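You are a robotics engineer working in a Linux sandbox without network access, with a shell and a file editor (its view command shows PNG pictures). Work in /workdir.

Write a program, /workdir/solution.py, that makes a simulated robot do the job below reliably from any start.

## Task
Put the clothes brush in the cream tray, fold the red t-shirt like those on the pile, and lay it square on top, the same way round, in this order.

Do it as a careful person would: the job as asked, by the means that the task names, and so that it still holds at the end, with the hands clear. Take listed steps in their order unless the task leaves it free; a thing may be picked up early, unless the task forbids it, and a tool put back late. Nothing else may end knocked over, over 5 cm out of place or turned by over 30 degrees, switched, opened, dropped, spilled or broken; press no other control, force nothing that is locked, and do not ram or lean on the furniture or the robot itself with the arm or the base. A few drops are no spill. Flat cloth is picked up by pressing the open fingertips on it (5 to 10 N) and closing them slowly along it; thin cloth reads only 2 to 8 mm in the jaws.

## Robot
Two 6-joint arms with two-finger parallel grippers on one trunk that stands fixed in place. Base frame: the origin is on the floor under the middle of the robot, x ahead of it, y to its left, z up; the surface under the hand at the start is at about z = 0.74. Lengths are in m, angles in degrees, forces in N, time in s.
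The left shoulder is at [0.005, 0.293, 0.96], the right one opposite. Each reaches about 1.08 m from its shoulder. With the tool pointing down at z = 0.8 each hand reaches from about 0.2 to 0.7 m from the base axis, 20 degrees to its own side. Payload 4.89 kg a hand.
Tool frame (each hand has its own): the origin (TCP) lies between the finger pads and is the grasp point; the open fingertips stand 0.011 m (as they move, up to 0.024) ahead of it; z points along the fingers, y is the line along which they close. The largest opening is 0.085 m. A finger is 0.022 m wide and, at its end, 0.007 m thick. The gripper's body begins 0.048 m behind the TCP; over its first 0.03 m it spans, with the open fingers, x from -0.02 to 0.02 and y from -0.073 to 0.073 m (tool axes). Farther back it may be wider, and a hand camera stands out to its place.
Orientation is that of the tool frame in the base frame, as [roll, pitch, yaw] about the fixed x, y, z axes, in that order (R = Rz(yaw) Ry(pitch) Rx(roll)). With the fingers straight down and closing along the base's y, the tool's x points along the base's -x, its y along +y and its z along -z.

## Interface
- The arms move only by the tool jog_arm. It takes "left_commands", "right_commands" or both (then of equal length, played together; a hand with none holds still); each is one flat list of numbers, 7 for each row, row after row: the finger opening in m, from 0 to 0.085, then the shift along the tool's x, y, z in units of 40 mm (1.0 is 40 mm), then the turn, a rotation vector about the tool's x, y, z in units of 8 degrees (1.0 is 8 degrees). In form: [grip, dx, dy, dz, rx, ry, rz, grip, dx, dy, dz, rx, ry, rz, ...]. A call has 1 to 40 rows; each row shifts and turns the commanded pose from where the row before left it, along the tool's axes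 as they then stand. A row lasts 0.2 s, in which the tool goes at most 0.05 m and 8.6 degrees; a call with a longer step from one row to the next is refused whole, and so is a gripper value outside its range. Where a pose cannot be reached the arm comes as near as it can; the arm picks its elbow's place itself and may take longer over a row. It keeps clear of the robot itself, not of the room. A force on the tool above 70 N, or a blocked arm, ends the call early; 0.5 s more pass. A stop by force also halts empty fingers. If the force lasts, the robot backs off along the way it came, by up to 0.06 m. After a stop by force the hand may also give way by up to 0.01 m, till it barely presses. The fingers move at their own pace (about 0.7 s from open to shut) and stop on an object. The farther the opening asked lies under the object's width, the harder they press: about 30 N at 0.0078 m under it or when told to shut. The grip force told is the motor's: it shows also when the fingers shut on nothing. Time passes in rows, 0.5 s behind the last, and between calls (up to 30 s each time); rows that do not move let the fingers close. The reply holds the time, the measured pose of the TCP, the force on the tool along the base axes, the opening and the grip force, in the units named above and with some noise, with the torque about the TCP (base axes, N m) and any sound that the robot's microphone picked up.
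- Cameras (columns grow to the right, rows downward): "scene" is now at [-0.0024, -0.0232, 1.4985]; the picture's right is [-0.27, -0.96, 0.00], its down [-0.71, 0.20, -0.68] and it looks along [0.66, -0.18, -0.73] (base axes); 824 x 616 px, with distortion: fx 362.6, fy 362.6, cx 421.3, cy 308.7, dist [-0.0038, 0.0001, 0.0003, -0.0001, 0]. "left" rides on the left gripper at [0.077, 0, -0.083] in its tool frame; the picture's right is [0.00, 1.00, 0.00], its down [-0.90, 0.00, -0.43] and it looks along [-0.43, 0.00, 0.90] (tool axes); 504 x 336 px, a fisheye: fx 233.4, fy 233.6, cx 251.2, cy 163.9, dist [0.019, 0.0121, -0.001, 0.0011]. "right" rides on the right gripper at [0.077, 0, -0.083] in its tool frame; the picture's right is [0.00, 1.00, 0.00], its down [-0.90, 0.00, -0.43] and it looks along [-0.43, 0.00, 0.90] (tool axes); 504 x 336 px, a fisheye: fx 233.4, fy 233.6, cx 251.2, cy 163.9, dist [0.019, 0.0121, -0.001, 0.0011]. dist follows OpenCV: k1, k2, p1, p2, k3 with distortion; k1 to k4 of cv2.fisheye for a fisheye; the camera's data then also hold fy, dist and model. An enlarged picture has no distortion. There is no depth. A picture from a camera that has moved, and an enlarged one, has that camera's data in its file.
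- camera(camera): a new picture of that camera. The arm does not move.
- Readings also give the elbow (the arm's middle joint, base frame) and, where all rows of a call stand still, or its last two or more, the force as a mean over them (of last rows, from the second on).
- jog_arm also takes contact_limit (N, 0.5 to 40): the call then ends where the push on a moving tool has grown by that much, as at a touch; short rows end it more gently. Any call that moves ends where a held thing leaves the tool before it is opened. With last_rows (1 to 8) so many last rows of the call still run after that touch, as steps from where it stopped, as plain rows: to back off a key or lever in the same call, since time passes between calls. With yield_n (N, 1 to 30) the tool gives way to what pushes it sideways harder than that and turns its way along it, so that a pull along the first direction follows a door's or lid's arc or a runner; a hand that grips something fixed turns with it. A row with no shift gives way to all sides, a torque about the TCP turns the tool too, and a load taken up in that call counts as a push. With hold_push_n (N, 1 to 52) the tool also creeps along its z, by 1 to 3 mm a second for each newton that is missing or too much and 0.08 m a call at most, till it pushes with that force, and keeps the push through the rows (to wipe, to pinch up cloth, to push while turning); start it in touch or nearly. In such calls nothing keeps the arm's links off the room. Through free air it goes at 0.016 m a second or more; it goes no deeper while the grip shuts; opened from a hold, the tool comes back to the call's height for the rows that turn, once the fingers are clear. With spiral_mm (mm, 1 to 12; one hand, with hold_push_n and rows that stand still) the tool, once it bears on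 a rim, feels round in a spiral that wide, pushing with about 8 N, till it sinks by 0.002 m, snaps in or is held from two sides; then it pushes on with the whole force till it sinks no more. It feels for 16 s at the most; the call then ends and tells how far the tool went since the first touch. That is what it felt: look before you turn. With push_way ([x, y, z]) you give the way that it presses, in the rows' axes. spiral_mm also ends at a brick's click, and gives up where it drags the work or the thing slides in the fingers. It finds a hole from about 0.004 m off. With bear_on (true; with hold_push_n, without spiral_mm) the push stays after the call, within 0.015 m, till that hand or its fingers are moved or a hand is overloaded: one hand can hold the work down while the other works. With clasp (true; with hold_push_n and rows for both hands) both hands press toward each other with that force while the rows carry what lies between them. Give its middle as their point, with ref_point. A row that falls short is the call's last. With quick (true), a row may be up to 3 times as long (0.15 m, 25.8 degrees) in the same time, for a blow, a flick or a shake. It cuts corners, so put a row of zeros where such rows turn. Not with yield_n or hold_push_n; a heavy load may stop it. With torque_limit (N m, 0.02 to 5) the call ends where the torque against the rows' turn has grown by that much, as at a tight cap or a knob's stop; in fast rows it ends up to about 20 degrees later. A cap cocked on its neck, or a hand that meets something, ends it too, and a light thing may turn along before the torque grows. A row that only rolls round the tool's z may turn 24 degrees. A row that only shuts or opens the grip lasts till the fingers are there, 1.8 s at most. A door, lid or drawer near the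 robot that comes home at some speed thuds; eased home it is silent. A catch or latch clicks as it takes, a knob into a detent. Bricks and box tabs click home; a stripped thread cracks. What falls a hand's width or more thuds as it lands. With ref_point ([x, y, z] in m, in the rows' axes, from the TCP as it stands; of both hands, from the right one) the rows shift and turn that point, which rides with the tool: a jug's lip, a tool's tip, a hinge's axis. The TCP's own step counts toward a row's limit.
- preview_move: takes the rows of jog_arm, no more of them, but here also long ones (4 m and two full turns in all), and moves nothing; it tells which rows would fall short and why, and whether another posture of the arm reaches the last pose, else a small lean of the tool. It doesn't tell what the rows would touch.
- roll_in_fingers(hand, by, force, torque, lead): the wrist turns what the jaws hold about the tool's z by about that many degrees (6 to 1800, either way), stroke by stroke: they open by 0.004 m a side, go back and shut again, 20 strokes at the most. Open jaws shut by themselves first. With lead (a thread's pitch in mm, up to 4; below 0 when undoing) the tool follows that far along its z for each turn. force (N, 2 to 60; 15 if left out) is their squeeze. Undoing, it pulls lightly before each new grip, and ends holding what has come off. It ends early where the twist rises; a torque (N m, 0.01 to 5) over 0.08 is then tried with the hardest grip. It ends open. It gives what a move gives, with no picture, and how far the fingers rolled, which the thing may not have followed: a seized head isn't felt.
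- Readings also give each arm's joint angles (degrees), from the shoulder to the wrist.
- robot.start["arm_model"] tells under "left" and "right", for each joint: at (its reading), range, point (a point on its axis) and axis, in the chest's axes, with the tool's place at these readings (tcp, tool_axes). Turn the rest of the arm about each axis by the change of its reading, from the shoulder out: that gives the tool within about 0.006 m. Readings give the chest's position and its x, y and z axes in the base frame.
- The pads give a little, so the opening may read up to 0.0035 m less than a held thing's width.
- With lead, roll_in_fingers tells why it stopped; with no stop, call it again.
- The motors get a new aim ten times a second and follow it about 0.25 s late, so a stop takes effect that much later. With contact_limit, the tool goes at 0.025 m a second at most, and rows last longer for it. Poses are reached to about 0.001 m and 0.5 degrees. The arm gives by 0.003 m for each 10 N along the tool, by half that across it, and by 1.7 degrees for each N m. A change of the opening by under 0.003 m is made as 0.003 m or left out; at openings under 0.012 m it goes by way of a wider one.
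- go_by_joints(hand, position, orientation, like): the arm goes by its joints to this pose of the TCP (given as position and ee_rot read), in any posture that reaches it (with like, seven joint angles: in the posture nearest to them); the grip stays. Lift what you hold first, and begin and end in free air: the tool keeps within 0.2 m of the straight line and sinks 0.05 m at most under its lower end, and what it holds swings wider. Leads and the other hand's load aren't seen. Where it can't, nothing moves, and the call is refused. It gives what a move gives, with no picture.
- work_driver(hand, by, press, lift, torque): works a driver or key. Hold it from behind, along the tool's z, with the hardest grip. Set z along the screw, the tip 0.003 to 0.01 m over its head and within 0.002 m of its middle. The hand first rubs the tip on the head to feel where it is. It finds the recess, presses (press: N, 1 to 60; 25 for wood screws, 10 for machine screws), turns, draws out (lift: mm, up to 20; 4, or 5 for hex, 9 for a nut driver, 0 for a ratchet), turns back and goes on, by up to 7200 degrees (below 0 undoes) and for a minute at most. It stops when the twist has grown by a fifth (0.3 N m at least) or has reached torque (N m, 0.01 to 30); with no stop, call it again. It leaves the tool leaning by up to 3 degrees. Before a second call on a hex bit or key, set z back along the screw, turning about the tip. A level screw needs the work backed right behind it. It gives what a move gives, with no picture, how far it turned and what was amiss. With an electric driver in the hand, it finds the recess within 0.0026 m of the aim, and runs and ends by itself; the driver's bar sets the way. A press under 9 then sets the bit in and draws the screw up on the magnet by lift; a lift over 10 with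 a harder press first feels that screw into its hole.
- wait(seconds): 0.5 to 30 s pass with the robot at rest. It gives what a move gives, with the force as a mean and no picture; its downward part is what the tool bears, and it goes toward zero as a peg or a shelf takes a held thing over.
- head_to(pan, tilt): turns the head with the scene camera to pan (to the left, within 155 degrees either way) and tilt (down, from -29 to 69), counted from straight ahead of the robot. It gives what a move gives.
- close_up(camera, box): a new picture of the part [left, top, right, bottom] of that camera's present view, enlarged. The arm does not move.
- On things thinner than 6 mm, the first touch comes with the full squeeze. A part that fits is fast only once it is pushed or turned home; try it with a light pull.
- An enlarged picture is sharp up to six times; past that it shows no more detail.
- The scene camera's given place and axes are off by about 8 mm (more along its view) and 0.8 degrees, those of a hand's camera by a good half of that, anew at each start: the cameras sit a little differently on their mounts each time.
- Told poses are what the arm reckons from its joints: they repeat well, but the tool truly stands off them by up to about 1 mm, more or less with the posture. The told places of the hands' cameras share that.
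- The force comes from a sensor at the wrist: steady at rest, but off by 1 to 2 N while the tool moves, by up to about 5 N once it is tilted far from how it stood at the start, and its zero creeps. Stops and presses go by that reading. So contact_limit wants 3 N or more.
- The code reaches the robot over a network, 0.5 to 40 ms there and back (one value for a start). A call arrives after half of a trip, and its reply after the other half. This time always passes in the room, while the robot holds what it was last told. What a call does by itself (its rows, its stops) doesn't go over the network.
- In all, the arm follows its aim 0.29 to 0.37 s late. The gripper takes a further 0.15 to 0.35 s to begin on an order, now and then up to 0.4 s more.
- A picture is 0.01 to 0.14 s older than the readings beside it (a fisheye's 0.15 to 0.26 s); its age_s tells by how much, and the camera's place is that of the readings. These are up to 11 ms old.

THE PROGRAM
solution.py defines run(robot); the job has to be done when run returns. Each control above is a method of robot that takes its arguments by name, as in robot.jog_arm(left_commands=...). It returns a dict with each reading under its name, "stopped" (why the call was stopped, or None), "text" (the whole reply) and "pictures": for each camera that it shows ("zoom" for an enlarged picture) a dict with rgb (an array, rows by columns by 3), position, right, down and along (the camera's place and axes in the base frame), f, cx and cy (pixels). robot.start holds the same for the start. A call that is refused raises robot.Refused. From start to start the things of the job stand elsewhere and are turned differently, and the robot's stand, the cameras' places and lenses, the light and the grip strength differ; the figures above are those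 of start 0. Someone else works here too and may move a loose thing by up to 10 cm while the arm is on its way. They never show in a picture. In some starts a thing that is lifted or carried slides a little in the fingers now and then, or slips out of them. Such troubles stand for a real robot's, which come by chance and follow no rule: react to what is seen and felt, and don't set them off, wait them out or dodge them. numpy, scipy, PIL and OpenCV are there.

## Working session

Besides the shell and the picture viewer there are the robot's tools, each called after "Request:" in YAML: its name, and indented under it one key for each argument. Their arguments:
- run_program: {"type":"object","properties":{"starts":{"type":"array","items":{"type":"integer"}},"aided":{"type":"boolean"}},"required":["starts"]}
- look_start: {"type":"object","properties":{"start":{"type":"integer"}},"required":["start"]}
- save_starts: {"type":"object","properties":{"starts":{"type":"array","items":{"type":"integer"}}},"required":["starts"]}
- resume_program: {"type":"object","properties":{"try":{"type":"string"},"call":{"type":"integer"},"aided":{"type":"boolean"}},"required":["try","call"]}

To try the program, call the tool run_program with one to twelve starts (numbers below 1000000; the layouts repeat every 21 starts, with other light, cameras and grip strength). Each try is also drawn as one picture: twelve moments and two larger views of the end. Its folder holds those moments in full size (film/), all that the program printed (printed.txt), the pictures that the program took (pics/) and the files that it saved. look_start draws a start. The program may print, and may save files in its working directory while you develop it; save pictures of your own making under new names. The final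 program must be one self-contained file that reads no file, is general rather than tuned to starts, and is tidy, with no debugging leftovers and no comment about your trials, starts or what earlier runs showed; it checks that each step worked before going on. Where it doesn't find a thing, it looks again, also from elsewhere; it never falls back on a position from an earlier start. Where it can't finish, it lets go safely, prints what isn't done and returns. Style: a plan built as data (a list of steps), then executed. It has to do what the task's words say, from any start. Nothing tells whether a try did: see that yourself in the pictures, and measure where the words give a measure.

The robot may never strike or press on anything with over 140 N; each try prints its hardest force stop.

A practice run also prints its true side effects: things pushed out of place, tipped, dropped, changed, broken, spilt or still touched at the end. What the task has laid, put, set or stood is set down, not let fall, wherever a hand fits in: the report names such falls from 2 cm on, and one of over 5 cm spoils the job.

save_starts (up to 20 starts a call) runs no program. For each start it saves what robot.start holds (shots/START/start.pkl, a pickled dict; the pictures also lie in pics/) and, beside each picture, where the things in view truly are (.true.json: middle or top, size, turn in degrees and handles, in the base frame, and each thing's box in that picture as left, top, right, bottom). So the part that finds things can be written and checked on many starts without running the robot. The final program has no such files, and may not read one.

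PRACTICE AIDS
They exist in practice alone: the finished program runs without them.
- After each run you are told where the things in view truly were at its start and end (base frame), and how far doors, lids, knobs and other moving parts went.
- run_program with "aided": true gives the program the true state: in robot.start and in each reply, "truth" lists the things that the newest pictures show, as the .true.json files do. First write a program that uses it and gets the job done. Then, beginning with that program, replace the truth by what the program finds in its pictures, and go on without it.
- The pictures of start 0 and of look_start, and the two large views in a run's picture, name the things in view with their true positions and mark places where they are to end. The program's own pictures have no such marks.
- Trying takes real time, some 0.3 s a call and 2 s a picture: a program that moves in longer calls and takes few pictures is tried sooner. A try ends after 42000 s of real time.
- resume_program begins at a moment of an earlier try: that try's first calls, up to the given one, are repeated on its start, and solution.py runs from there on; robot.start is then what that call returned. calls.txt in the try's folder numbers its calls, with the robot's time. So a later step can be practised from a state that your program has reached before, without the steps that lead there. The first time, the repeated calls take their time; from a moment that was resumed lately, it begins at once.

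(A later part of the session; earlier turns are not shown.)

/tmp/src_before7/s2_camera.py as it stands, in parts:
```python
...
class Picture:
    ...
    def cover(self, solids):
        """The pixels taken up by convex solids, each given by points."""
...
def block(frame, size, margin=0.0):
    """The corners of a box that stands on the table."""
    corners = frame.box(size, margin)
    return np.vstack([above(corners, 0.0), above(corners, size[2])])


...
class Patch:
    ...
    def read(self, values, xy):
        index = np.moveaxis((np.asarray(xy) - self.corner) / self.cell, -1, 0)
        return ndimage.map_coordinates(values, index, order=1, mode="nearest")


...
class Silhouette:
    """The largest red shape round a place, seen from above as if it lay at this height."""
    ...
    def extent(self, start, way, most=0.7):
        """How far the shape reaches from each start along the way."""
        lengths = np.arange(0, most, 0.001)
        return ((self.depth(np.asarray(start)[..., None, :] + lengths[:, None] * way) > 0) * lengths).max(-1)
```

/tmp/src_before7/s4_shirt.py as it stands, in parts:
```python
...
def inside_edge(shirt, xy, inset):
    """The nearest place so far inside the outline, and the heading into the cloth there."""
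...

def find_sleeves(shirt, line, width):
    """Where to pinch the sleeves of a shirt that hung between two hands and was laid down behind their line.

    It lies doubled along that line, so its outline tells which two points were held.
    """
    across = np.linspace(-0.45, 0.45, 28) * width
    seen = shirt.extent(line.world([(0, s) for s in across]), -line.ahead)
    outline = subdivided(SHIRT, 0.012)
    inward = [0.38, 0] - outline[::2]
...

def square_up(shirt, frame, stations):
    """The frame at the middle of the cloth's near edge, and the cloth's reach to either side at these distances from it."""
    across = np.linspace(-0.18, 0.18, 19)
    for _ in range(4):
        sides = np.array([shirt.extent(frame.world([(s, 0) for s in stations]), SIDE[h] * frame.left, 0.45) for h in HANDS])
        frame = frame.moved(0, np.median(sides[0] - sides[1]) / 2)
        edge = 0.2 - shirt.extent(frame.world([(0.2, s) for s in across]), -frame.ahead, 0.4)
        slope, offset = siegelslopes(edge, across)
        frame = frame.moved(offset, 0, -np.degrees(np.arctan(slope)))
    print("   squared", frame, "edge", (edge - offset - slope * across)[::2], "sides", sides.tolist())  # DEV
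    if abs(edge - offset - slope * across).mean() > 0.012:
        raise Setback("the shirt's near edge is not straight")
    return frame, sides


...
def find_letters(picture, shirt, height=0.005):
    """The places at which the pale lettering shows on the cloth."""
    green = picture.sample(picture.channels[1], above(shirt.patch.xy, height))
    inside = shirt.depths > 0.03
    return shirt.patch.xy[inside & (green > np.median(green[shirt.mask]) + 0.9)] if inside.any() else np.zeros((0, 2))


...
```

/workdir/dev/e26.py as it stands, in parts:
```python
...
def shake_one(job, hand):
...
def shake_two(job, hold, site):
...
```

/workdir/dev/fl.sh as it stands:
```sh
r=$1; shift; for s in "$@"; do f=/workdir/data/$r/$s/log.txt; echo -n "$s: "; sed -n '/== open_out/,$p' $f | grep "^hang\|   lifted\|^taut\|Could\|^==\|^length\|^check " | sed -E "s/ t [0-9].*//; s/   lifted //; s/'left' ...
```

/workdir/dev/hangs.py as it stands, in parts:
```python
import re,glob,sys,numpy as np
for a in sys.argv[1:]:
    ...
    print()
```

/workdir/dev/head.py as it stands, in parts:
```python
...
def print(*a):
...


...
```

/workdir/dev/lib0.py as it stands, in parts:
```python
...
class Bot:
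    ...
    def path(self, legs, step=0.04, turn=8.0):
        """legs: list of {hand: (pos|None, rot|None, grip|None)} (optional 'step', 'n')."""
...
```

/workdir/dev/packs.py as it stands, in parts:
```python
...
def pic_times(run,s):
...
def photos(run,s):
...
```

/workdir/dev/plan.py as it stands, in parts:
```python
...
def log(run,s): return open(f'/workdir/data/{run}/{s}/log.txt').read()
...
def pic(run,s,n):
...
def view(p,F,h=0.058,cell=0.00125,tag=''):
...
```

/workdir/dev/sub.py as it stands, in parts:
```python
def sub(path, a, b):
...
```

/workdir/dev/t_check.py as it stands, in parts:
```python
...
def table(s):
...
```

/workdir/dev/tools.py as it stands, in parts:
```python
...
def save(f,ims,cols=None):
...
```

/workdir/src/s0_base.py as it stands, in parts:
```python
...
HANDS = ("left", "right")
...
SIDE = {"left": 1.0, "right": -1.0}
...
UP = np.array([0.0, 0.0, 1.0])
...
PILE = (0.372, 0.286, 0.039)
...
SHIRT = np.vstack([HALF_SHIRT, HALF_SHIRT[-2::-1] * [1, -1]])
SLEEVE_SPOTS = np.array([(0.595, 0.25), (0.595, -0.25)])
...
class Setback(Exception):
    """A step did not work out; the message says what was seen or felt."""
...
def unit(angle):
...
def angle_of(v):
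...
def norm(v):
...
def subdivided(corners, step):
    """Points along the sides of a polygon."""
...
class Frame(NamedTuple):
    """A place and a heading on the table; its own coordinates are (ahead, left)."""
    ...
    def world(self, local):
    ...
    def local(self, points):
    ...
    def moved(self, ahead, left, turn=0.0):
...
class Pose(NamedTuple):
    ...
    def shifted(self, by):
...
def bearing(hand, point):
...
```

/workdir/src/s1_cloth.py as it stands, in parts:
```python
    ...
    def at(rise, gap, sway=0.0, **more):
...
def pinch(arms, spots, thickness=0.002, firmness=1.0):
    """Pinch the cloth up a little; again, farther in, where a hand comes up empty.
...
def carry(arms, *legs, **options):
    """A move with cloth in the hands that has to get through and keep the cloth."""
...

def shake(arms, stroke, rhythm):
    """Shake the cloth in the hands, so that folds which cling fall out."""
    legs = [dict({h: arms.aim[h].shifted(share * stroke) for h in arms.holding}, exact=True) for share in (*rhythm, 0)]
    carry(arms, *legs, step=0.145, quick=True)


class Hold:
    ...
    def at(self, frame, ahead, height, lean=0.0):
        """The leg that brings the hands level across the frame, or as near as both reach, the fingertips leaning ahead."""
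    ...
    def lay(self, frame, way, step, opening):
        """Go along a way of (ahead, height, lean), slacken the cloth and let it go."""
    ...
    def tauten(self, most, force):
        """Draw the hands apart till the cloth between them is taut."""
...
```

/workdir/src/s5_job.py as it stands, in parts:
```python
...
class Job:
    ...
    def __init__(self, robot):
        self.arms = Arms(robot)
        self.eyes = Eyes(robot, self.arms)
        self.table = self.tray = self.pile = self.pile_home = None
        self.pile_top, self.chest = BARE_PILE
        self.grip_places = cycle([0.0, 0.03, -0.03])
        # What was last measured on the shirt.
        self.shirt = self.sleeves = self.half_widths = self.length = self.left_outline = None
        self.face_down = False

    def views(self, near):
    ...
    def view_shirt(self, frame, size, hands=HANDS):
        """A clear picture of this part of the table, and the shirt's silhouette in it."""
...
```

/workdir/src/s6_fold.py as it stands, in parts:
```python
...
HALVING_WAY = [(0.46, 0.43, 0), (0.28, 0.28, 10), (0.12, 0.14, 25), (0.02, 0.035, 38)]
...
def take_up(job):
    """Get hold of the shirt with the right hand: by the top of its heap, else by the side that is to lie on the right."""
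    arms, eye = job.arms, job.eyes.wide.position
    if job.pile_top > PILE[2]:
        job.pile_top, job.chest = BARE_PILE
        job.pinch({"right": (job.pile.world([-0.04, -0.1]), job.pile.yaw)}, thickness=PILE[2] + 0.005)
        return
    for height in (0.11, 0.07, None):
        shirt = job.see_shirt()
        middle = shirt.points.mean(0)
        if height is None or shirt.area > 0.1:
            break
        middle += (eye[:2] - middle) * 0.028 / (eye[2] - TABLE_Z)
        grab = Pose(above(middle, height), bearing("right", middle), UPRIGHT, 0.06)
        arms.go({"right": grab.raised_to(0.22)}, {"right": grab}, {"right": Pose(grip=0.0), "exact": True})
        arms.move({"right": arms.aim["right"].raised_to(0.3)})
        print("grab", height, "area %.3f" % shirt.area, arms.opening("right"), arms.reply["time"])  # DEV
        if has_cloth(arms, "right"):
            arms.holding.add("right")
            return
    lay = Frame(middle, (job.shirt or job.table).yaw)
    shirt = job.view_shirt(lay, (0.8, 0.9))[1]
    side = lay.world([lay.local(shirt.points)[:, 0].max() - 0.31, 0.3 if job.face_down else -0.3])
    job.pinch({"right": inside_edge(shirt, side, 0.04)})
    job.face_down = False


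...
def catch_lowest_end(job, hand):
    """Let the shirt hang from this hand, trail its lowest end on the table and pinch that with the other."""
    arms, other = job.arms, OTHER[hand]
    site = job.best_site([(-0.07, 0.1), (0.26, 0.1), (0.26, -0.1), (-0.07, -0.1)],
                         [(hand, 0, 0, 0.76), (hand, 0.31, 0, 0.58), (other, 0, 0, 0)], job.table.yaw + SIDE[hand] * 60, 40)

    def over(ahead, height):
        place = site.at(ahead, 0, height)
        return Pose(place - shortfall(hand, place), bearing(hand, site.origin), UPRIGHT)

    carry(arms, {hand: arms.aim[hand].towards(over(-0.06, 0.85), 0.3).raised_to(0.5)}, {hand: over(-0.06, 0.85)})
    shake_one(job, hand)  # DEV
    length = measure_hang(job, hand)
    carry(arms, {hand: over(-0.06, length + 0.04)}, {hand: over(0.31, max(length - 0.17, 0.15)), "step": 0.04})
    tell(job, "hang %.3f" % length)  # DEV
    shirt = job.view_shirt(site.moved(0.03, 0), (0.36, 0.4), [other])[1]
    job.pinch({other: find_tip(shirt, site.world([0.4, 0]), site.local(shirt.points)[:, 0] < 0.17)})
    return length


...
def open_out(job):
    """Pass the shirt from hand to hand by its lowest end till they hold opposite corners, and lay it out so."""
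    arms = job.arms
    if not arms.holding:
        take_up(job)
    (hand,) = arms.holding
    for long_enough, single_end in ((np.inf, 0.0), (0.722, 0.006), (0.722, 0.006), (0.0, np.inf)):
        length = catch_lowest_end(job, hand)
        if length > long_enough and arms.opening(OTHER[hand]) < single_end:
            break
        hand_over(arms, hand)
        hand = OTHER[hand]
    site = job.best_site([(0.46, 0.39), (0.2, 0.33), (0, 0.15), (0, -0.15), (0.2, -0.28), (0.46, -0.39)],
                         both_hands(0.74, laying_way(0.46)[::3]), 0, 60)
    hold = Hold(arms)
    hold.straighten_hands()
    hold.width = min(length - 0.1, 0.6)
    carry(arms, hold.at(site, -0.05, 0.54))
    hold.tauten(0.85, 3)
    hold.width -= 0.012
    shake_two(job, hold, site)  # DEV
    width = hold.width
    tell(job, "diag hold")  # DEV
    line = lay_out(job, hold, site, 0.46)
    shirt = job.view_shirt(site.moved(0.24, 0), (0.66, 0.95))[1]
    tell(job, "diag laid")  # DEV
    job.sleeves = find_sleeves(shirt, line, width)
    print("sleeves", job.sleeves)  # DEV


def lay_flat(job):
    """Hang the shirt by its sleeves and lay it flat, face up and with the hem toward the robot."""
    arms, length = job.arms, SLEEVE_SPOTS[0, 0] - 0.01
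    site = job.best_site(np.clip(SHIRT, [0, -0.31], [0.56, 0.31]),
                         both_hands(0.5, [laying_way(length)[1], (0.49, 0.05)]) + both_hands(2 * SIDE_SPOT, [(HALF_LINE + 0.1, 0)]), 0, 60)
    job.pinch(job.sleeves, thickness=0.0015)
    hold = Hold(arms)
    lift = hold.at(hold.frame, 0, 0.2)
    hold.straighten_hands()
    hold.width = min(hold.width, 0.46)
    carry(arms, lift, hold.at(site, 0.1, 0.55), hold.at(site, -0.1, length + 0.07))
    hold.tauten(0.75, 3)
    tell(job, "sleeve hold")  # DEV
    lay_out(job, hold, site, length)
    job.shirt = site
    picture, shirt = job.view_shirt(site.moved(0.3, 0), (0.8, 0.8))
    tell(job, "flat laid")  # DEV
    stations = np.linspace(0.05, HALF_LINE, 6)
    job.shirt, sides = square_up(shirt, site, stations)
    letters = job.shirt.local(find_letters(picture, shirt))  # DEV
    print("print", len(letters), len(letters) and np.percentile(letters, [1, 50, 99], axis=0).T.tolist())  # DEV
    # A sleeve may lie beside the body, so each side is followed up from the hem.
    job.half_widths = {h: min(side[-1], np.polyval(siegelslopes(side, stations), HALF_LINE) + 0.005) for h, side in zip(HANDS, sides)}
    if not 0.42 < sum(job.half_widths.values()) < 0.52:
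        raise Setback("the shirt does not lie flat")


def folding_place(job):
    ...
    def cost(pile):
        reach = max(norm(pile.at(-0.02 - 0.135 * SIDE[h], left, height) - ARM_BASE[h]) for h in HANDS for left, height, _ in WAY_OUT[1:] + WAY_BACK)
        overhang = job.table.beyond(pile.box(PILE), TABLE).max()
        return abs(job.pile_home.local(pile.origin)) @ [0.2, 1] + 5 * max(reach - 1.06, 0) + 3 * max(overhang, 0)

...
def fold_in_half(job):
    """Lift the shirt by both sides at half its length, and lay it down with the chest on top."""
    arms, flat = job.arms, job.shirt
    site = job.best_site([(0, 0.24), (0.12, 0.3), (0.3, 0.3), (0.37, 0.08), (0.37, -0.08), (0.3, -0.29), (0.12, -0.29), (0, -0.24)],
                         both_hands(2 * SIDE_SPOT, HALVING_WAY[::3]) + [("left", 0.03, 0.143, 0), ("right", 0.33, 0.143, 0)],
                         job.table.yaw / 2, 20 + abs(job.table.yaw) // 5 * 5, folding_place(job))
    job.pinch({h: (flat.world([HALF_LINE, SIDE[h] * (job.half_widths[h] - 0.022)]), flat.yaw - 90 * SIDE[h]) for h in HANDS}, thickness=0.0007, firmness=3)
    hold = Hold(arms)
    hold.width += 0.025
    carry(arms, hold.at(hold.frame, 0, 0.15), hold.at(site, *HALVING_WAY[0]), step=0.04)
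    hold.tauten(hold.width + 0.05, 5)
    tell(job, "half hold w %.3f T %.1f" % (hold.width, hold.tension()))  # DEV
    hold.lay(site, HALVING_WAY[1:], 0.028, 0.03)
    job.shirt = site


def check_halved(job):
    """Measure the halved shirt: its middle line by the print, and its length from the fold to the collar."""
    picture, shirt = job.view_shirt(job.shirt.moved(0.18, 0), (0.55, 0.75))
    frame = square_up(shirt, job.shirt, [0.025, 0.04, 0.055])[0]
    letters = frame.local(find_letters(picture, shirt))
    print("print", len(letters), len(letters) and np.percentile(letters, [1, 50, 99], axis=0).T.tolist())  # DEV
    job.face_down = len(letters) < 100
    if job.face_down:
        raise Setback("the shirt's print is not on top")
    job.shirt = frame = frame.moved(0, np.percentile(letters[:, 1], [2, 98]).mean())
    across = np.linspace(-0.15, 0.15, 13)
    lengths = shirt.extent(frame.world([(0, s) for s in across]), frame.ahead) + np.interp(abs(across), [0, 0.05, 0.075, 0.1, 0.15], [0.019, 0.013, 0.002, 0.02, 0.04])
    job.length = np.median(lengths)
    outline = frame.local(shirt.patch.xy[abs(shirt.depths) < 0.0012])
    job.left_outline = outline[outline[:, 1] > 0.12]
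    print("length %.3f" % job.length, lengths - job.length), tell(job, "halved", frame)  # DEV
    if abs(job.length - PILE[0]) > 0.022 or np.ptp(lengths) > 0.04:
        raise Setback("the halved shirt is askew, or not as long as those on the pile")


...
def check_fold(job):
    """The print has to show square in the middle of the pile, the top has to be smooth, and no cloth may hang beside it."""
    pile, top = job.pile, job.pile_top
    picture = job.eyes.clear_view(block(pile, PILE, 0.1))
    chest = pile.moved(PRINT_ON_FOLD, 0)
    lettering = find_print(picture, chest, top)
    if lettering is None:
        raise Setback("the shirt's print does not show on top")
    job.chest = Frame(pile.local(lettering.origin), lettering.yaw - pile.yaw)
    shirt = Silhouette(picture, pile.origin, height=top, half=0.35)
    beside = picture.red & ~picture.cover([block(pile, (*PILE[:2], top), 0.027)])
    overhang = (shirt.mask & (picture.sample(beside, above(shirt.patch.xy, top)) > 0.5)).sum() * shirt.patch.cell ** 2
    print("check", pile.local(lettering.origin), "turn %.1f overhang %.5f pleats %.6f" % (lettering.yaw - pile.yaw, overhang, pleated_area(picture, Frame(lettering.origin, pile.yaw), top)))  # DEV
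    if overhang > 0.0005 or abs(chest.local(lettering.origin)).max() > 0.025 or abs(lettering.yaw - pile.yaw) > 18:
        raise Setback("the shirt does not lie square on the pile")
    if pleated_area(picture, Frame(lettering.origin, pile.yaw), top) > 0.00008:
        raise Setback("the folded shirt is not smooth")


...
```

```bash
cd /workdir && cat dev/plan.py && cat > dev/t_skew.py <<'F'
import sys; sys.path.insert(0,'/workdir/dev')
from packs import *
rows=[]
for run in ('033','034','035','037','038','039'):
  for s in sorted(os.listdir(f'/workdir/data/{run}')):
    try: t=log(run,s); pt=pic_times(run,s)
    except Exception as e: continue
    for m in re.finditer(r'diag laid t ([0-9.]+)[^\n]*\n\s+truth (\[\[.*?\]\])',t):
        site=eval(re.findall(r'site \S+ (Frame.*)',t[:m.start()])[-1])
        tt=float(m[1]); P=site.local(np.array(eval(m[2])))
        c=[(abs(a-tt),-k,nm) for k,(a,nm) in enumerate(pt) if 'zoom' in nm and a>=tt-0.5]
        p=pic(run,s,min(c)[2][:3])
        pl=re.findall(r'box \(0.37\d*, 0.29\d*\).*?(Frame.*)|box \[0.37\d* 0.29\d*\].*?(Frame.*)',t[:m.start()])[-1]
        pile=eval(pl[0] or pl[1])
        sh=Silhouette(p,site.world([0.24,0]),p.cover([block(pile.moved(0.01,0),PILE,0.018)]),half=0.66)
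        left=site.local(sh.points)[:,1]
        skew=(left.max()+left.min())/2-left.mean()
        names='HHSSN'
        rows.append((round(skew,3),names[np.argmax(P[:,1])]+names[np.argmin(P[:,1])],run[1:]+'/'+s))
print(' '.join('%.3f%s'%r[:2] for r in sorted(rows)))
F
timeout 550 python3 dev/t_skew.py
```

```text
"""plan.py run start:pic ... : rectified views in the true pile frame (from the log), pile outline and +-2.5 cm"""
import sys, os, re, glob, numpy as np, cv2
sys.path.insert(0,'/workdir/dev'); os.chdir('/tmp')
import tools
G={}; exec(open('/workdir/solution.py').read(),G); globals().update({k:v for k,v in G.items() if k not in('print',)})
from numpy import array
def log(run,s): return open(f'/workdir/data/{run}/{s}/log.txt').read()
def mount(run,s): return np.array(eval(re.search(r'^mount (\[.*?\])',log(run,s) if '\nmount' in log(run,s) else log('027',s),re.M)[1]))
def pic(run,s,n):
    d=tools.load(glob.glob(f'/workdir/data/{run}/{s}/pics/{n}*.png')[0]); return Picture(d,mount(run,s) if d['position'][2]>1.45 and abs(d['position'][0])<0.1 else np.zeros(6))
def true_pile(run,s): return eval(re.findall(r'true pile (Frame.*?) mine',log(run,s))[-1])
def view(p,F,h=0.058,cell=0.00125,tag=''):
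    a,l=np.meshgrid(np.arange(0.24,-0.24,-cell),np.arange(0.19,-0.19,-cell),indexing='ij')
    g=above(F.world(np.stack([a,l],-1)),h)
    im=np.stack([p.sample(p.data['rgb'][...,c],g) for c in range(3)],-1); im=(255*(im/255.)**0.75).astype(np.uint8).copy()
    for m,c in((0,(0,255,0)),(0.025,(0,0,255)),(-0.025,(0,0,255))):
        q=subdivided(F.local(F.box(PILE,m)),0.006)
        for x,y in q: cv2.circle(im,(int((0.19-y)/cell),int((0.24-x)/cell)),0,c,-1)
    cv2.putText(im,tag,(2,11),0,0.4,(0,0,0),1)
    return im
if __name__=='__main__':
    run=sys.argv[1]; ims=[]
    for a in sys.argv[2:]:
        s,n=a.split(':'); ims.append(view(pic(run,s,n),true_pile(run,s),tag=a))
    tools.save('/tmp/m.png',ims,min(len(ims),5 if len(ims)!=6 else 3))
-0.052SH -0.051SH -0.042SH -0.040SH -0.039HS -0.036SH -0.033SH -0.031SH -0.031SH -0.030SH -0.030SH -0.029SH -0.029SH -0.029SH -0.029SH -0.029SH -0.028SH -0.027SH -0.027SH -0.027SH -0.027SH -0.027SH -0.026SH -0.026SH -0.026SH -0.025SH -0.025SH -0.024SH -0.024SH -0.024SH -0.023SH -0.022SH -0.022SH -0.022SH -0.021SH -0.021SH -0.021SH -0.021SH -0.020SH -0.020SH -0.020SH -0.020SH -0.019SH -0.019SH -0.019SH -0.018HS -0.018SH -0.018SH -0.018SH -0.018SH -0.018SH -0.017SH -0.017SH -0.017SH -0.017SH -0.016SH -0.016SH -0.016SH -0.015SH -0.015SH -0.014SH -0.014SH -0.013SH -0.012SH -0.012SH -0.012SH -0.010SH -0.008SH -0.007SH -0.007SS -0.005SH -0.004SH -0.003SH -0.002SH -0.002SH -0.002SH -0.001SH -0.000HS -0.000SH 0.001SH 0.001SS 0.002SH 0.004SH 0.005HS 0.007HS 0.010HN 0.012HS 0.015HS 0.017HS 0.018HS 0.020HS 0.020SH 0.021HS 0.021SH 0.022SH 0.024SH 0.025HS 0.030SH 0.031HS 0.033HS 0.040HS
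```

```bash
cd /workdir && cat >> dev/t_skew.py <<'F'
print([r for r in rows if r[2] in ('37/87','38/97','38/101')])
F
python3 - <<'F'
import re,os,numpy as np
from collections import Counter
C=Counter()
for run in ('033','034','035','037','038','039'):
  for s in sorted(os.listdir(f'/workdir/data/{run}')):
    try: t=open(f'/workdir/data/{run}/{s}/log.txt').read()
    except: continue
    for m in re.finditer(r'diag laid t ([0-9.]+)[^\n]*\n\s+truth (\[\[.*?\]\])[^\n]*\n([^\n]*)',t):
        yaw=float(re.findall(r'site .*yaw=(.*)\)',t[:m.start()])[-1]); a=np.radians(yaw+90)
        P=np.array(eval(m[2]))[:,:2]@[np.cos(a),np.sin(a)]
        k='HHSSN'[np.argmax(P)]+'HHSSN'[np.argmin(P)]
        f=re.match(r'\s+fit (\S+) shift \S+ \[\s*(\S+)\s+\S+\s*\] \[\s*(\S+)',m[3])
        C[k,('SH' if float(f[2])>float(f[3]) else 'HS') if f else 'rej']+=1
print(C)
F
sh dev/fl.sh 037 87; sh dev/fl.sh 038 97 101; python3 dev/hangs.py 037/87 038/97 038/101; timeout 500 python3 dev/t_skew.py | tail -1
```

```text
Counter({('SH', 'SH'): 82, ('HS', 'HS'): 11, ('HS', 'rej'): 3, ('SS', 'HS'): 2, ('SH', 'HS'): 1, ('HS', 'SH'): 1, ('HN', 'HS'): 1})
87: OO h.528 L36 h.640 R72 h.640 L36 h.692 R36 w.689 LF L6, R39 w.497 FI L36, R39 w.476 CH length 0.349 FAIL OO R39 h.616 L45 h.732 R36 w.705 FAIL OO R36 h.736 L36 h.732 R75 h.724 L45 w.696 FAIL OO R39 h.612 L51 h.592 R51 h.664 L39 h.720 R36 w.704 LF L36, R0.0 R0.0 R0.0 FAIL PP 
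97: OO h.484 L45 h.760 R27 w.764 LF L35, R35 w.498 FI L45, R4 w.468 CH length 0.357 CB DP FO L65, R6 w.283 PD TV CF check [-0.028  0.002] turn 2.8 overh.00000 p.000084 FAIL MR OO R32 h.584 L47 h.704 R47 h.672 L45 h.664 R55 w.661 FAIL OO R35 h.652 L4 h.704 R92 h.620 L45 h.580 R45 w.606 LF L35, R27 w.678 FAIL OO R4 h.680 L45 h.636 R4 h.688 L8 h.668 R4 w.688 FAIL PP 
     neck [.176,.01,.041] top .814 [[-.175,.146],[-.172,-.143],[.152,-.147],[.151,.151]]
101: OO h.496 L45 h.708 R32 h.756 L38 w.735 LF L13, R35 w.551 FAIL OO h.760 L38 h.728 R51 w.730 FAIL OO R38 h.700 L67 h.660 R48 h.668 L61 h.736 R51 w.747 FAIL OO R32 h.708 L38 h.748 R38 w.732 FAIL PP 
037/87: R52 (37 24 34 48 39) L64 (50 60 50 11 25) R64 (31 6 47 55 51) L69 (53 59 61 3 37) D
   S R61 (47 18 12 53 36) L73 (55 64 60 3 37) D
   R73 (63 53 5 59 35) L73 (4 45 66 54 61) R72 (62 53 4 53 16) D
   R61 (56 54 44 30 8) L59 (4 21 53 46 56) R66 (55 56 34 27 4) L72 (42 2 54 64 60) D
   
038/97: R48 (33 23 34 46 35) L76 (55 67 59 2 36) D
   S R58 (47 44 27 43 23) L70 (4 44 61 50 57) R67 (59 50 3 52 26) L66 (4 44 61 46 53) D
   R65 (60 52 29 44 7) L70 (3 41 60 51 58) R62 (57 46 5 41 4) L58 (4 39 53 44 54) D
   S R68 (57 57 28 30 5) L63 (13 3 51 49 61) R68 (58 58 30 33 3) L66 (4 24 51 51 60) D
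   
038/101: R49 (34 24 35 46 39) L70 (55 60 55 12 24) R75 (46 3 57 66 63) D
   S R76 (65 58 4 62 34) L72 (2 41 63 54 59) D
   R70 (59 56 27 46 8) L66 (2 20 54 49 56) R66 (63 56 24 43 6) L73 (3 44 63 54 60) D
   R70 (63 54 21 51 17) L74 (4 43 63 51 59) D
   
[(0.001, 'SS', '37/87'), (0.022, 'SH', '37/87'), (0.031, 'HS', '37/87'), (0.025, 'HS', '37/87'), (-0.022, 'SH', '38/101'), (0.033, 'HS', '38/101'), (0.018, 'HS', '38/101'), (0.007, 'HS', '38/101'), (-0.02, 'SH', '38/97'), (0.021, 'HS', '38/97'), (-0.039, 'HS', '38/97'), (0.01, 'HN', '38/97')]
```

```bash
cd /workdir && grep -H "^check " data/03[3-8]/*/log.txt | sed -E 's/data.0//; s/.log.txt:check//; s/overhang/o/; s/pleats/p/' ; sed -n 35,42p src/s4_shirt.py; cat dev/t_chk.py | head -30
```

```text
33/42 [-0.032  0.002] turn -3.9 o 0.00012 p 0.00006
33/43 [-0.024  0.008] turn -5.8 o 0.00000 p 0.00244
33/50 [-0.024  0.003] turn 1.4 o 0.00000 p 0.00191
33/52 [-0.028 -0.005] turn -5.0 o 0.00000 p 0.00234
33/53 [-0.027  0.   ] turn -5.4 o 0.00000 p 0.00020
33/56 [-0.026  0.008] turn 8.7 o 0.00000 p 0.00038
33/57 [-0.035  0.003] turn 1.0 o 0.00000 p 0.00119
33/58 [-0.032  0.011] turn 0.2 o 0.00000 p 0.00028
33/59 [-0.035  0.002] turn -2.5 o 0.00000 p 0.00075
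33/60 [-0.028 -0.   ] turn 0.5 o 0.00000 p 0.00347
34/45 [-0.026  0.001] turn 8.0 o 0.00000 p 0.000000
34/46 [-0.038  0.008] turn -11.6 o 0.00000 p 0.000063
34/47 [-0.023 -0.002] turn 6.6 o 0.00000 p 0.000000
34/48 [-0.024  0.008] turn -2.5 o 0.00000 p 0.000000
34/51 [-0.023  0.008] turn -3.3 o 0.00000 p 0.000000
34/51 [-0.021  0.004] turn -0.4 o 0.00000 p 0.000000
34/54 [-0.027  0.01 ] turn -0.9 o 0.00000 p 0.000000
34/55 [-0.022  0.003] turn 3.4 o 0.00000 p 0.000000
35/63 [-0.037  0.035] turn -12.8 o 0.00000 p 0.000000
35/63 [-0.035  0.009] turn -12.7 o 0.00000 p 0.000000
35/64 [-0.017 -0.001] turn -2.9 o 0.00000 p 0.000000
35/65 [-0.029  0.008] turn -10.3 o 0.00000 p 0.000000
35/66 [-0.027  0.013] turn -4.3 o 0.00000 p 0.000030
35/68 [-0.019  0.002] turn 1.0 o 0.00000 p 0.000000
35/69 [-0.031  0.005] turn 2.3 o 0.00000 p 0.000000
35/71 [-0.026  0.003] turn 8.8 o 0.00000 p 0.000114
35/71 [-0.026  0.002] turn 6.0 o 0.00000 p 0.000016
35/75 [-0.011 -0.005] turn 6.8 o 0.00000 p 0.000356
35/82 [-0.025  0.002] turn 4.2 o 0.00000 p 0.000000
37/84 [-0.019  0.007] turn -5.2 o 0.00000 p 0.000067
37/85 [-0.031 -0.008] turn -7.1 o 0.00000 p 0.000000
37/88 [-0.026  0.011] turn -4.6 o 0.00000 p 0.000013
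37/90 [-0.021  0.007] turn -0.0 o 0.00000 p 0.000000
37/93 [-0.023  0.003] turn -15.1 o 0.00000 p 0.000078
37/96 [-0.028  0.006] turn 2.3 o 0.00000 p 0.000000
37/98 [-0.02   0.004] turn -1.2 o 0.00000 p 0.000000
38/100 [-0.018  0.014] turn -2.9 o 0.00000 p 0.000000
38/102 [-0.033  0.005] turn 8.5 o 0.00000 p 0.000000
38/103 [-0.014  0.006] turn 4.4 o 0.00000 p 0.000000
38/105 [-0.034  0.034] turn -9.2 o 0.00000 p 0.000000
38/105 [-0.036  0.024] turn -16.2 o 0.00000 p 0.000000
38/116 [-0.028  0.008] turn 0.3 o 0.00000 p 0.000000
38/92 [-0.028  0.006] turn 6.6 o 0.00000 p 0.000000
38/94 [-0.018  0.006] turn -4.4 o 0.00000 p 0.000000
38/97 [-0.028  0.002] turn 2.8 o 0.00000 p 0.000084
38/99 [-0.017 -0.001] turn -0.5 o 0.00000 p 0.000000

    It lies doubled along that line, so its outline tells which two points were held.
    """
    across = np.linspace(-0.45, 0.45, 28) * width
    seen = shirt.extent(line.world([(0, s) for s in across]), -line.ahead)
    outline = subdivided(SHIRT, 0.012)
    inward = [0.38, 0] - outline[::2]
    holds = outline[::2] + 0.025 * inward / norm(inward)[:, None]
import sys; sys.path.insert(0,'/workdir/dev')
from t_set import *
D=[(r,s,'172' if (r,s)==('033','60') else n,F,z) for r,s,n,F,z in dataset(sys.argv[1:])]
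D+=[(r,s,n,true_pile(r,s),z) for r,s,n,z in (('031','6','173',.819),('031','6','189',.834),('032','3','184',.816),('032','3','202',.82))]
for run,s,n,F,z in sorted(D,key=lambda d:d[4]):
    p=pic(run,s,n); top=PILE[2]+0.022
    L=find_print(p,F.moved(PRINT_ON_FOLD,0),top)
    print(run,s,z, L and (F.local(L.origin).round(3), round(L.yaw-F.yaw,1), round(1e6*pleated_area(p,Frame(L.origin,F.yaw),top))))
```

```bash
cd /workdir && timeout 400 python3 dev/t_chk.py 033 | sed 's/array//' ; python3 - <<'F'
import sys; sys.path.insert(0,'/workdir/dev')
from packs import *
ims=[]
for run,s,k in (('035','71',0),('035','75',0),('038','97',0),('037','93',0),('038','105',-1)):
    F,n=photos(run,s)[k]; ims.append(view(pic(run,s,n),F,tag=f'{run}/{s}:{n}'))
tools.save('/tmp/m.png',ims,5)
F
```

```text
033 52 0.812 (([-0.028, -0.005]), -5.0, 0)
033 58 0.814 (([-0.029,  0.014]), 0.2, 0)
033 59 0.814 (([-0.034,  0.003]), -2.9, 0)
033 53 0.816 (([-0.028,  0.004]), -4.7, 16)
032 3 0.816 (([-0.027,  0.006]), 5.6, 0)
033 56 0.818 (([-0.026,  0.008]), 8.2, 0)
033 42 0.819 (([-0.03 ,  0.004]), -3.9, 0)
033 57 0.819 (([-0.036,  0.006]), 0.2, 0)
031 6 0.819 (([-0.01 ,  0.003]), 11.0, 2)
033 50 0.82 (([-0.025,  0.005]), 2.5, 0)
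032 3 0.82 (([-0.033, -0.004]), 1.6, 47)
033 60 0.823 (([-0.028,  0.005]), 0.3, 30)
031 6 0.834 (([-0.007,  0.008]), 0.7, 0)
033 43 0.835 (([-0.026,  0.01 ]), -6.5, 405)
```

View /tmp/m.png

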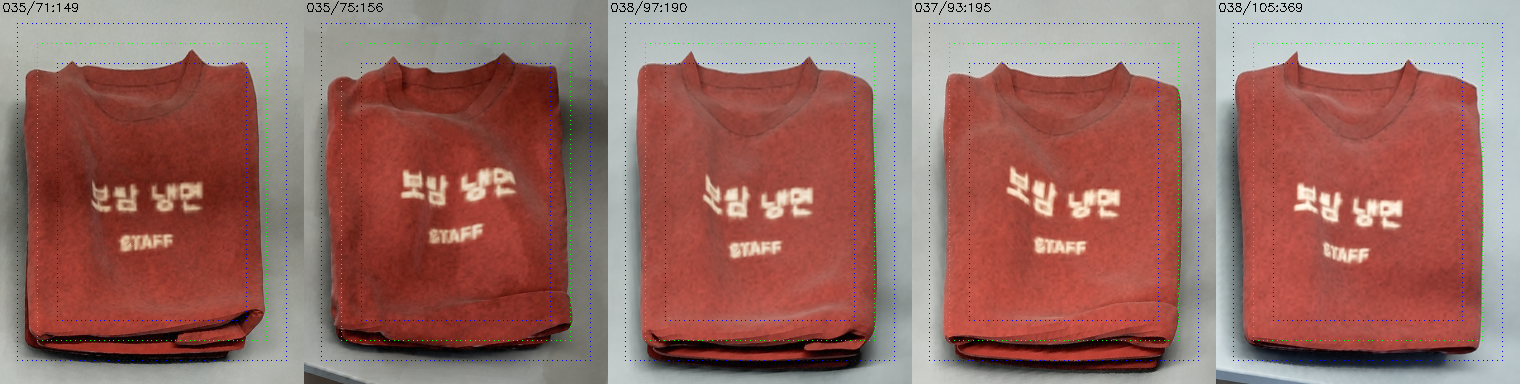

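```bash
cd /workdir && cp -r src /tmp/src_before_040 && cp -r src data/src_before_040 && python3 - <<'F'
import sys; sys.path.insert(0,'/workdir/dev')
from sub import sub
sub('src/s1_cloth.py','''def shake(arms, stroke, rhythm):
    """Shake the cloth in the hands, so that folds which cling fall out."""
    legs = [dict({h: arms.aim[h].shifted(share * stroke) for h in arms.holding}, exact=True) for share in (*rhythm, 0)]
    carry(arms, *legs, step=0.145, quick=True)
''','''def shake(arms, heading):
    """Shake the cloth in the hands up and down, then back and forth along this heading, so that folds which cling fall out."""
    strokes = [share * UP for share in (1, 0) * 4] + [share * np.append(unit(heading), 0) for share in (0, 0, 1, 1) * 3 + (0, 0)]
    carry(arms, *(dict({h: arms.aim[h].shifted(-0.14 * s) for h in arms.holding}, exact=True) for s in strokes), step=0.145, quick=True)
''')
sub('src/s6_fold.py','''    shake_one(job, hand)  # DEV
''','''    shake(arms, bearing(hand, arms.aim[hand].pos))
''')
sub('src/s6_fold.py','''    hold.width = min(length - 0.1, 0.6)
    carry(arms, hold.at(site, -0.05, 0.54))
    hold.tauten(0.85, 3)
    hold.width -= 0.012
    shake_two(job, hold, site)  # DEV
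    width = hold.width
''','''    hold.width = min(length - 0.1, 0.6)
    carry(arms, hold.at(site, -0.05, 0.54))
    hold.tauten(0.85, 3)
    hold.width -= 0.07
    carry(arms, hold.at(site, 0.08, 0.64))
    shake(arms, site.yaw)
    carry(arms, hold.at(site, -0.05, 0.54))
    hold.tauten(0.85, 3)
    width = hold.width = hold.width - 0.012
''')
sub('src/s6_fold.py','''    job.sleeves = find_sleeves(shirt, line, width)
''','''    doubled = match_doubled(shirt, line, width)
    job.handle = doubled.hem_hand, line.world([0, 0.5 * SIDE[doubled.hem_hand]])
    job.sleeves = find_sleeves(shirt, line, width, doubled)
''')
sub('src/s6_fold.py','''    """Get hold of the shirt with the right hand: by the top of its heap, else by the side that is to lie on the right."""''',
'''    """Get hold of the shirt: on the pile, by the top of its heap, or by its edge if it lies spread out."""''')
sub('src/s6_fold.py','''    lay = Frame(middle, (job.shirt or job.table).yaw)
    shirt = job.view_shirt(lay, (0.8, 0.9))[1]
    side = lay.world([lay.local(shirt.points)[:, 0].max() - 0.31, 0.3 if job.face_down else -0.3])
    job.pinch({"right": inside_edge(shirt, side, 0.04)})
    job.face_down = False
''','''    hand, place = job.handle or ("right", middle - 0.3 * job.table.left)
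    job.handle = None
    job.pinch({hand: inside_edge(job.view_shirt(Frame(middle, job.table.yaw), (0.8, 0.9))[1], place, 0.03)})
''')
sub('src/s6_fold.py','''    job.shirt = site
    picture, shirt = job.view_shirt(site.moved(0.3, 0), (0.8, 0.8))
''','''    job.handle = "right", site.world([0.34, -0.3])
    shirt = job.view_shirt(site.moved(0.3, 0), (0.8, 0.8))[1]
''')
sub('src/s6_fold.py','''    letters = job.shirt.local(find_letters(picture, shirt))  # DEV
    print("print", len(letters), len(letters) and np.percentile(letters, [1, 50, 99], axis=0).T.tolist())  # DEV
    # A sleeve''','''    # A sleeve''')
sub('src/s6_fold.py','''    hold.lay(site, HALVING_WAY[1:], 0.028, 0.03)
    job.shirt = site
''','''    hold.lay(site, HALVING_WAY[1:], 0.028, 0.03)
    job.shirt, job.handle = site, ("right", site.world([0.06, -0.3]))
''')
sub('src/s6_fold.py','''    job.face_down = len(letters) < 100
    if job.face_down:
        raise''','''    if len(letters) < 100:
        # Taken up by its other side, the shirt comes to lie the other way up.
        job.handle = "right", frame.world([0.06, 0.3])
        raise''')
sub('src/s6_fold.py','top) > 0.00008:','top) > 0.00015:')
sub('src/s5_job.py','''        self.face_down = False
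''','''        # With which hand, and near which place, it is best taken up again.
        self.handle = None
''')
s=open('/workdir/src/s4_shirt.py').read()
a=s.index('def find_sleeves'); b=s.index('def square_up')
s=s[:a]+'''class Doubled(NamedTuple):
    """The shirt doubled along a line between two points of its edge, in that line's frame, and how well that fits what is seen."""
    misfit: float
    shift: float
    hem_hand: str
    sleeves: np.ndarray
    across: np.ndarray
    flaps: np.ndarray


def match_doubled(shirt, line, width):
    """A shirt that hung between two hands lies doubled behind their line, so its outline tells which points they held."""
    across = np.linspace(-0.45, 0.45, 28) * width
    seen = shirt.extent(line.world([(0, s) for s in across]), -line.ahead)
    outline = subdivided(SHIRT, 0.012)
    inward = [0.38, 0] - outline[::2]
    holds = outline[::2] + 0.025 * inward / norm(inward)[:, None]

    def doubled(left, right):
        fold, scale = Frame((left + right) / 2, angle_of(left - right) - 90), [1, width / norm(left - right)]
        depth, along = (fold.local(outline) * scale).T
        flaps = np.where(abs(along - across[:, None]) < 0.009, depth, 0)
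        error = seen - abs(flaps).max(1)
        shift = np.median(error)
        misfit = abs(error - shift).mean() + 0.15 * abs(shift) + 0.1 * abs(norm(left - right) - width)
        return Doubled(misfit, shift, "left" if left[0] < right[0] else "right", fold.local(SLEEVE_SPOTS) * scale, across, flaps)

    pairs = holds[np.argwhere(abs(norm(holds[:, None] - holds) + 0.03 - np.clip(width, 0.4, 0.78)) < 0.07)]
    return min((doubled(*pair) for pair in pairs), key=lambda match: match.misfit)


def find_sleeves(shirt, line, width, doubled):
    """Where each hand is to pinch a sleeve of the doubled shirt."""
    print("   fit %.3f shift %.3f" % doubled[:2], doubled.hem_hand, doubled.sleeves.round(3).tolist())  # DEV
    if doubled.misfit > 0.05 or abs(doubled.shift) > 0.16:
        raise Setback("the shirt does not lie open enough to tell its sleeves")
    found = {}
    for hand, (depth, along) in zip(HANDS, doubled.sleeves[np.argsort(-doubled.sleeves[:, 1])]):
        other_flap = np.interp(along, doubled.across, (-np.sign(depth) * doubled.flaps).max(1))
        if abs(along) < width / 2 - 0.13 and abs(depth) < other_flap + 0.02:
            raise Setback("a sleeve lies under other cloth")
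        found[hand] = inside_edge(shirt, line.world([-abs(depth) - doubled.shift, along]), 0.022)
    return found


'''+s[b:]
open('/workdir/src/s4_shirt.py','w').write(s)
F
cat dev/sites.py; sh dev/ds.sh 7 0 1; cut -c1-200 /tmp/log7.txt | sed -n '/== make_room/,$p' | grep -v "box\|PILES\|print\|lifted" | head -60
```

```text
"""Dry run of the cloth stages with ideal perception; draws the sites."""
import sys, os, json, runpy, numpy as np, cv2
sys.path.insert(0,'/workdir/dev'); os.chdir('/tmp')
import fake2
G={}; exec(open('/workdir/solution.py').read(),G)
globals().update({k:G[k] for k in ('Frame','unit','HANDS','PILE','TRAY','TABLE','SIDE')})
Ls=json.load(open('/workdir/dev/layouts.json')); ims=[]
for i in sys.argv[1:]:
    L=Ls[i]; open('log.txt','w').close()
    r=fake2.Fake(int(i)); job=G['Job'](r); job.passes=2
    job.see_table(job.eyes.wide)
    job.tray=Frame(np.array(L['tray'][:2]),L['a']); job.pile=job.pile_home=Frame(np.array(L['pile']),L['pile_yaw'])
    im=np.full((200,310,3),255,np.uint8)
    def draw(P,c):
        q=job.table.local(P); cv2.polylines(im,[np.int32(np.c_[155-q[:,1]*200,85-q[:,0]*200])],True,c,1,cv2.LINE_AA)
    draw(job.table.box(TABLE),(0,0,0)); draw(job.tray.box(TRAY),(0,150,150)); draw(job.pile.box(PILE),(0,0,200))
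    sites=[]; cols=[(200,200,200),(200,200,200),(0,180,0),(255,0,0),(200,0,200)]
    bs=job.best_site
    def best(outline,*a):
        s=bs(outline,*a); draw(s.world(outline),cols[len(sites)]); sites.append(s); return s
    job.best_site=best
    class S: points=np.zeros((1,2))
    G['tell']=lambda job,tag='',f=None: G['print']('--',tag,job.arms.reply['time'])
    G['hang_length']=lambda *a:[0.6,0.78][len(sites)-1]
    job.shirt_in=lambda *a:S
    def take(job):
        p=G['truth'](r.start,'red t-shirt')['centre']; job.arms.move({'right':G['Pose']([p[0],p[1],1.04],20.,np.zeros(2),0.)}); job.arms.holding={'right'}
    G['take_up']=take
    G['find_tip']=lambda *a:(sites[-1].origin,sites[-1].yaw)
    G['find_sleeves']=lambda s,line,w:{'left':(line.world([-.12,.35]),line.yaw-75),'right':(line.world([-.44,0]),line.yaw)}
    G['square_up']=lambda s,f,st:(f,np.full((2,len(st)),.24))
    G['follow']=lambda s,f,o:f; S.patch=G['Patch']((0,0),.1,.01); S.depths=np.ones((20,20)); G['find_letters']=lambda *a:job.shirt.world(np.zeros((200,2)))
    S.extent=staticmethod(lambda *a:np.full(13,.363))
    def taut(self,most,f):
        self.width=0.75 if most>0.8 else 0.5 if most>0.7 else most-0.02
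    G['Hold'].tauten=taut
    job.seek=lambda *a,**k:job.pile
    try:
        job.arms.things[TRAY]=job.tray; G['make_room'](job); draw(job.pile.box(PILE),(255,150,150))
        for st in ('open_out','lay_flat','fold_in_half','check_halved','draw_pile_near','fold_onto_pile','pat_down'):
            G[st](job)
            if st=='lay_flat': draw(job.shirt.world(G['SHIRT']),(0,0,0))
        draw(job.pile.box(PILE),(0,100,255)); ov=sites[-1].local(job.pile.box(PILE))[[0,3],1].round(2); G['print']('-- ov%.2f,%.2f'%tuple(ov)); G['push_pile_back'](job)
    finally:
        T=open('log.txt').read().split('\n')
        out=[]; n={}
        for l in T:
            if '!!' in l: k=l.split()[1]; n[k]=n.get(k,0)+1
            elif l.startswith('--') or l.startswith('push') or 'site' in l:
                if n: out.append('!!'+str(n)); n={}
                out.append(' '.join(l.split()[:2]) if 'site' in l else l.split()[1] if l.startswith('--') else l)
        print(i,'t',round(r.t),'|'.join(out),n)
        open('log%s.txt'%i,'w').write('\n'.join(T))
    cv2.putText(im,i,(270,25),0,0.6,(0,0,0),1); ims.append(im[...,::-1])
import tools; tools.save('/tmp/m.png',ims,4)
7 t 88 r-0.069 c2|s12|s238|s116 {}
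Traceback (most recent call last):
  File "/workdir/dev/sites.py", line 41, in <module>
    G[st](job)
    ~~~~~^^^^^
  File "<string>", line 1546, in open_out
  File "<string>", line 971, in match_doubled
  File "<string>", line 971, in <genexpr>
  File "<string>", line 965, in doubled
ValueError: operands could not be broadcast together with shapes (13,) (28,) 
```

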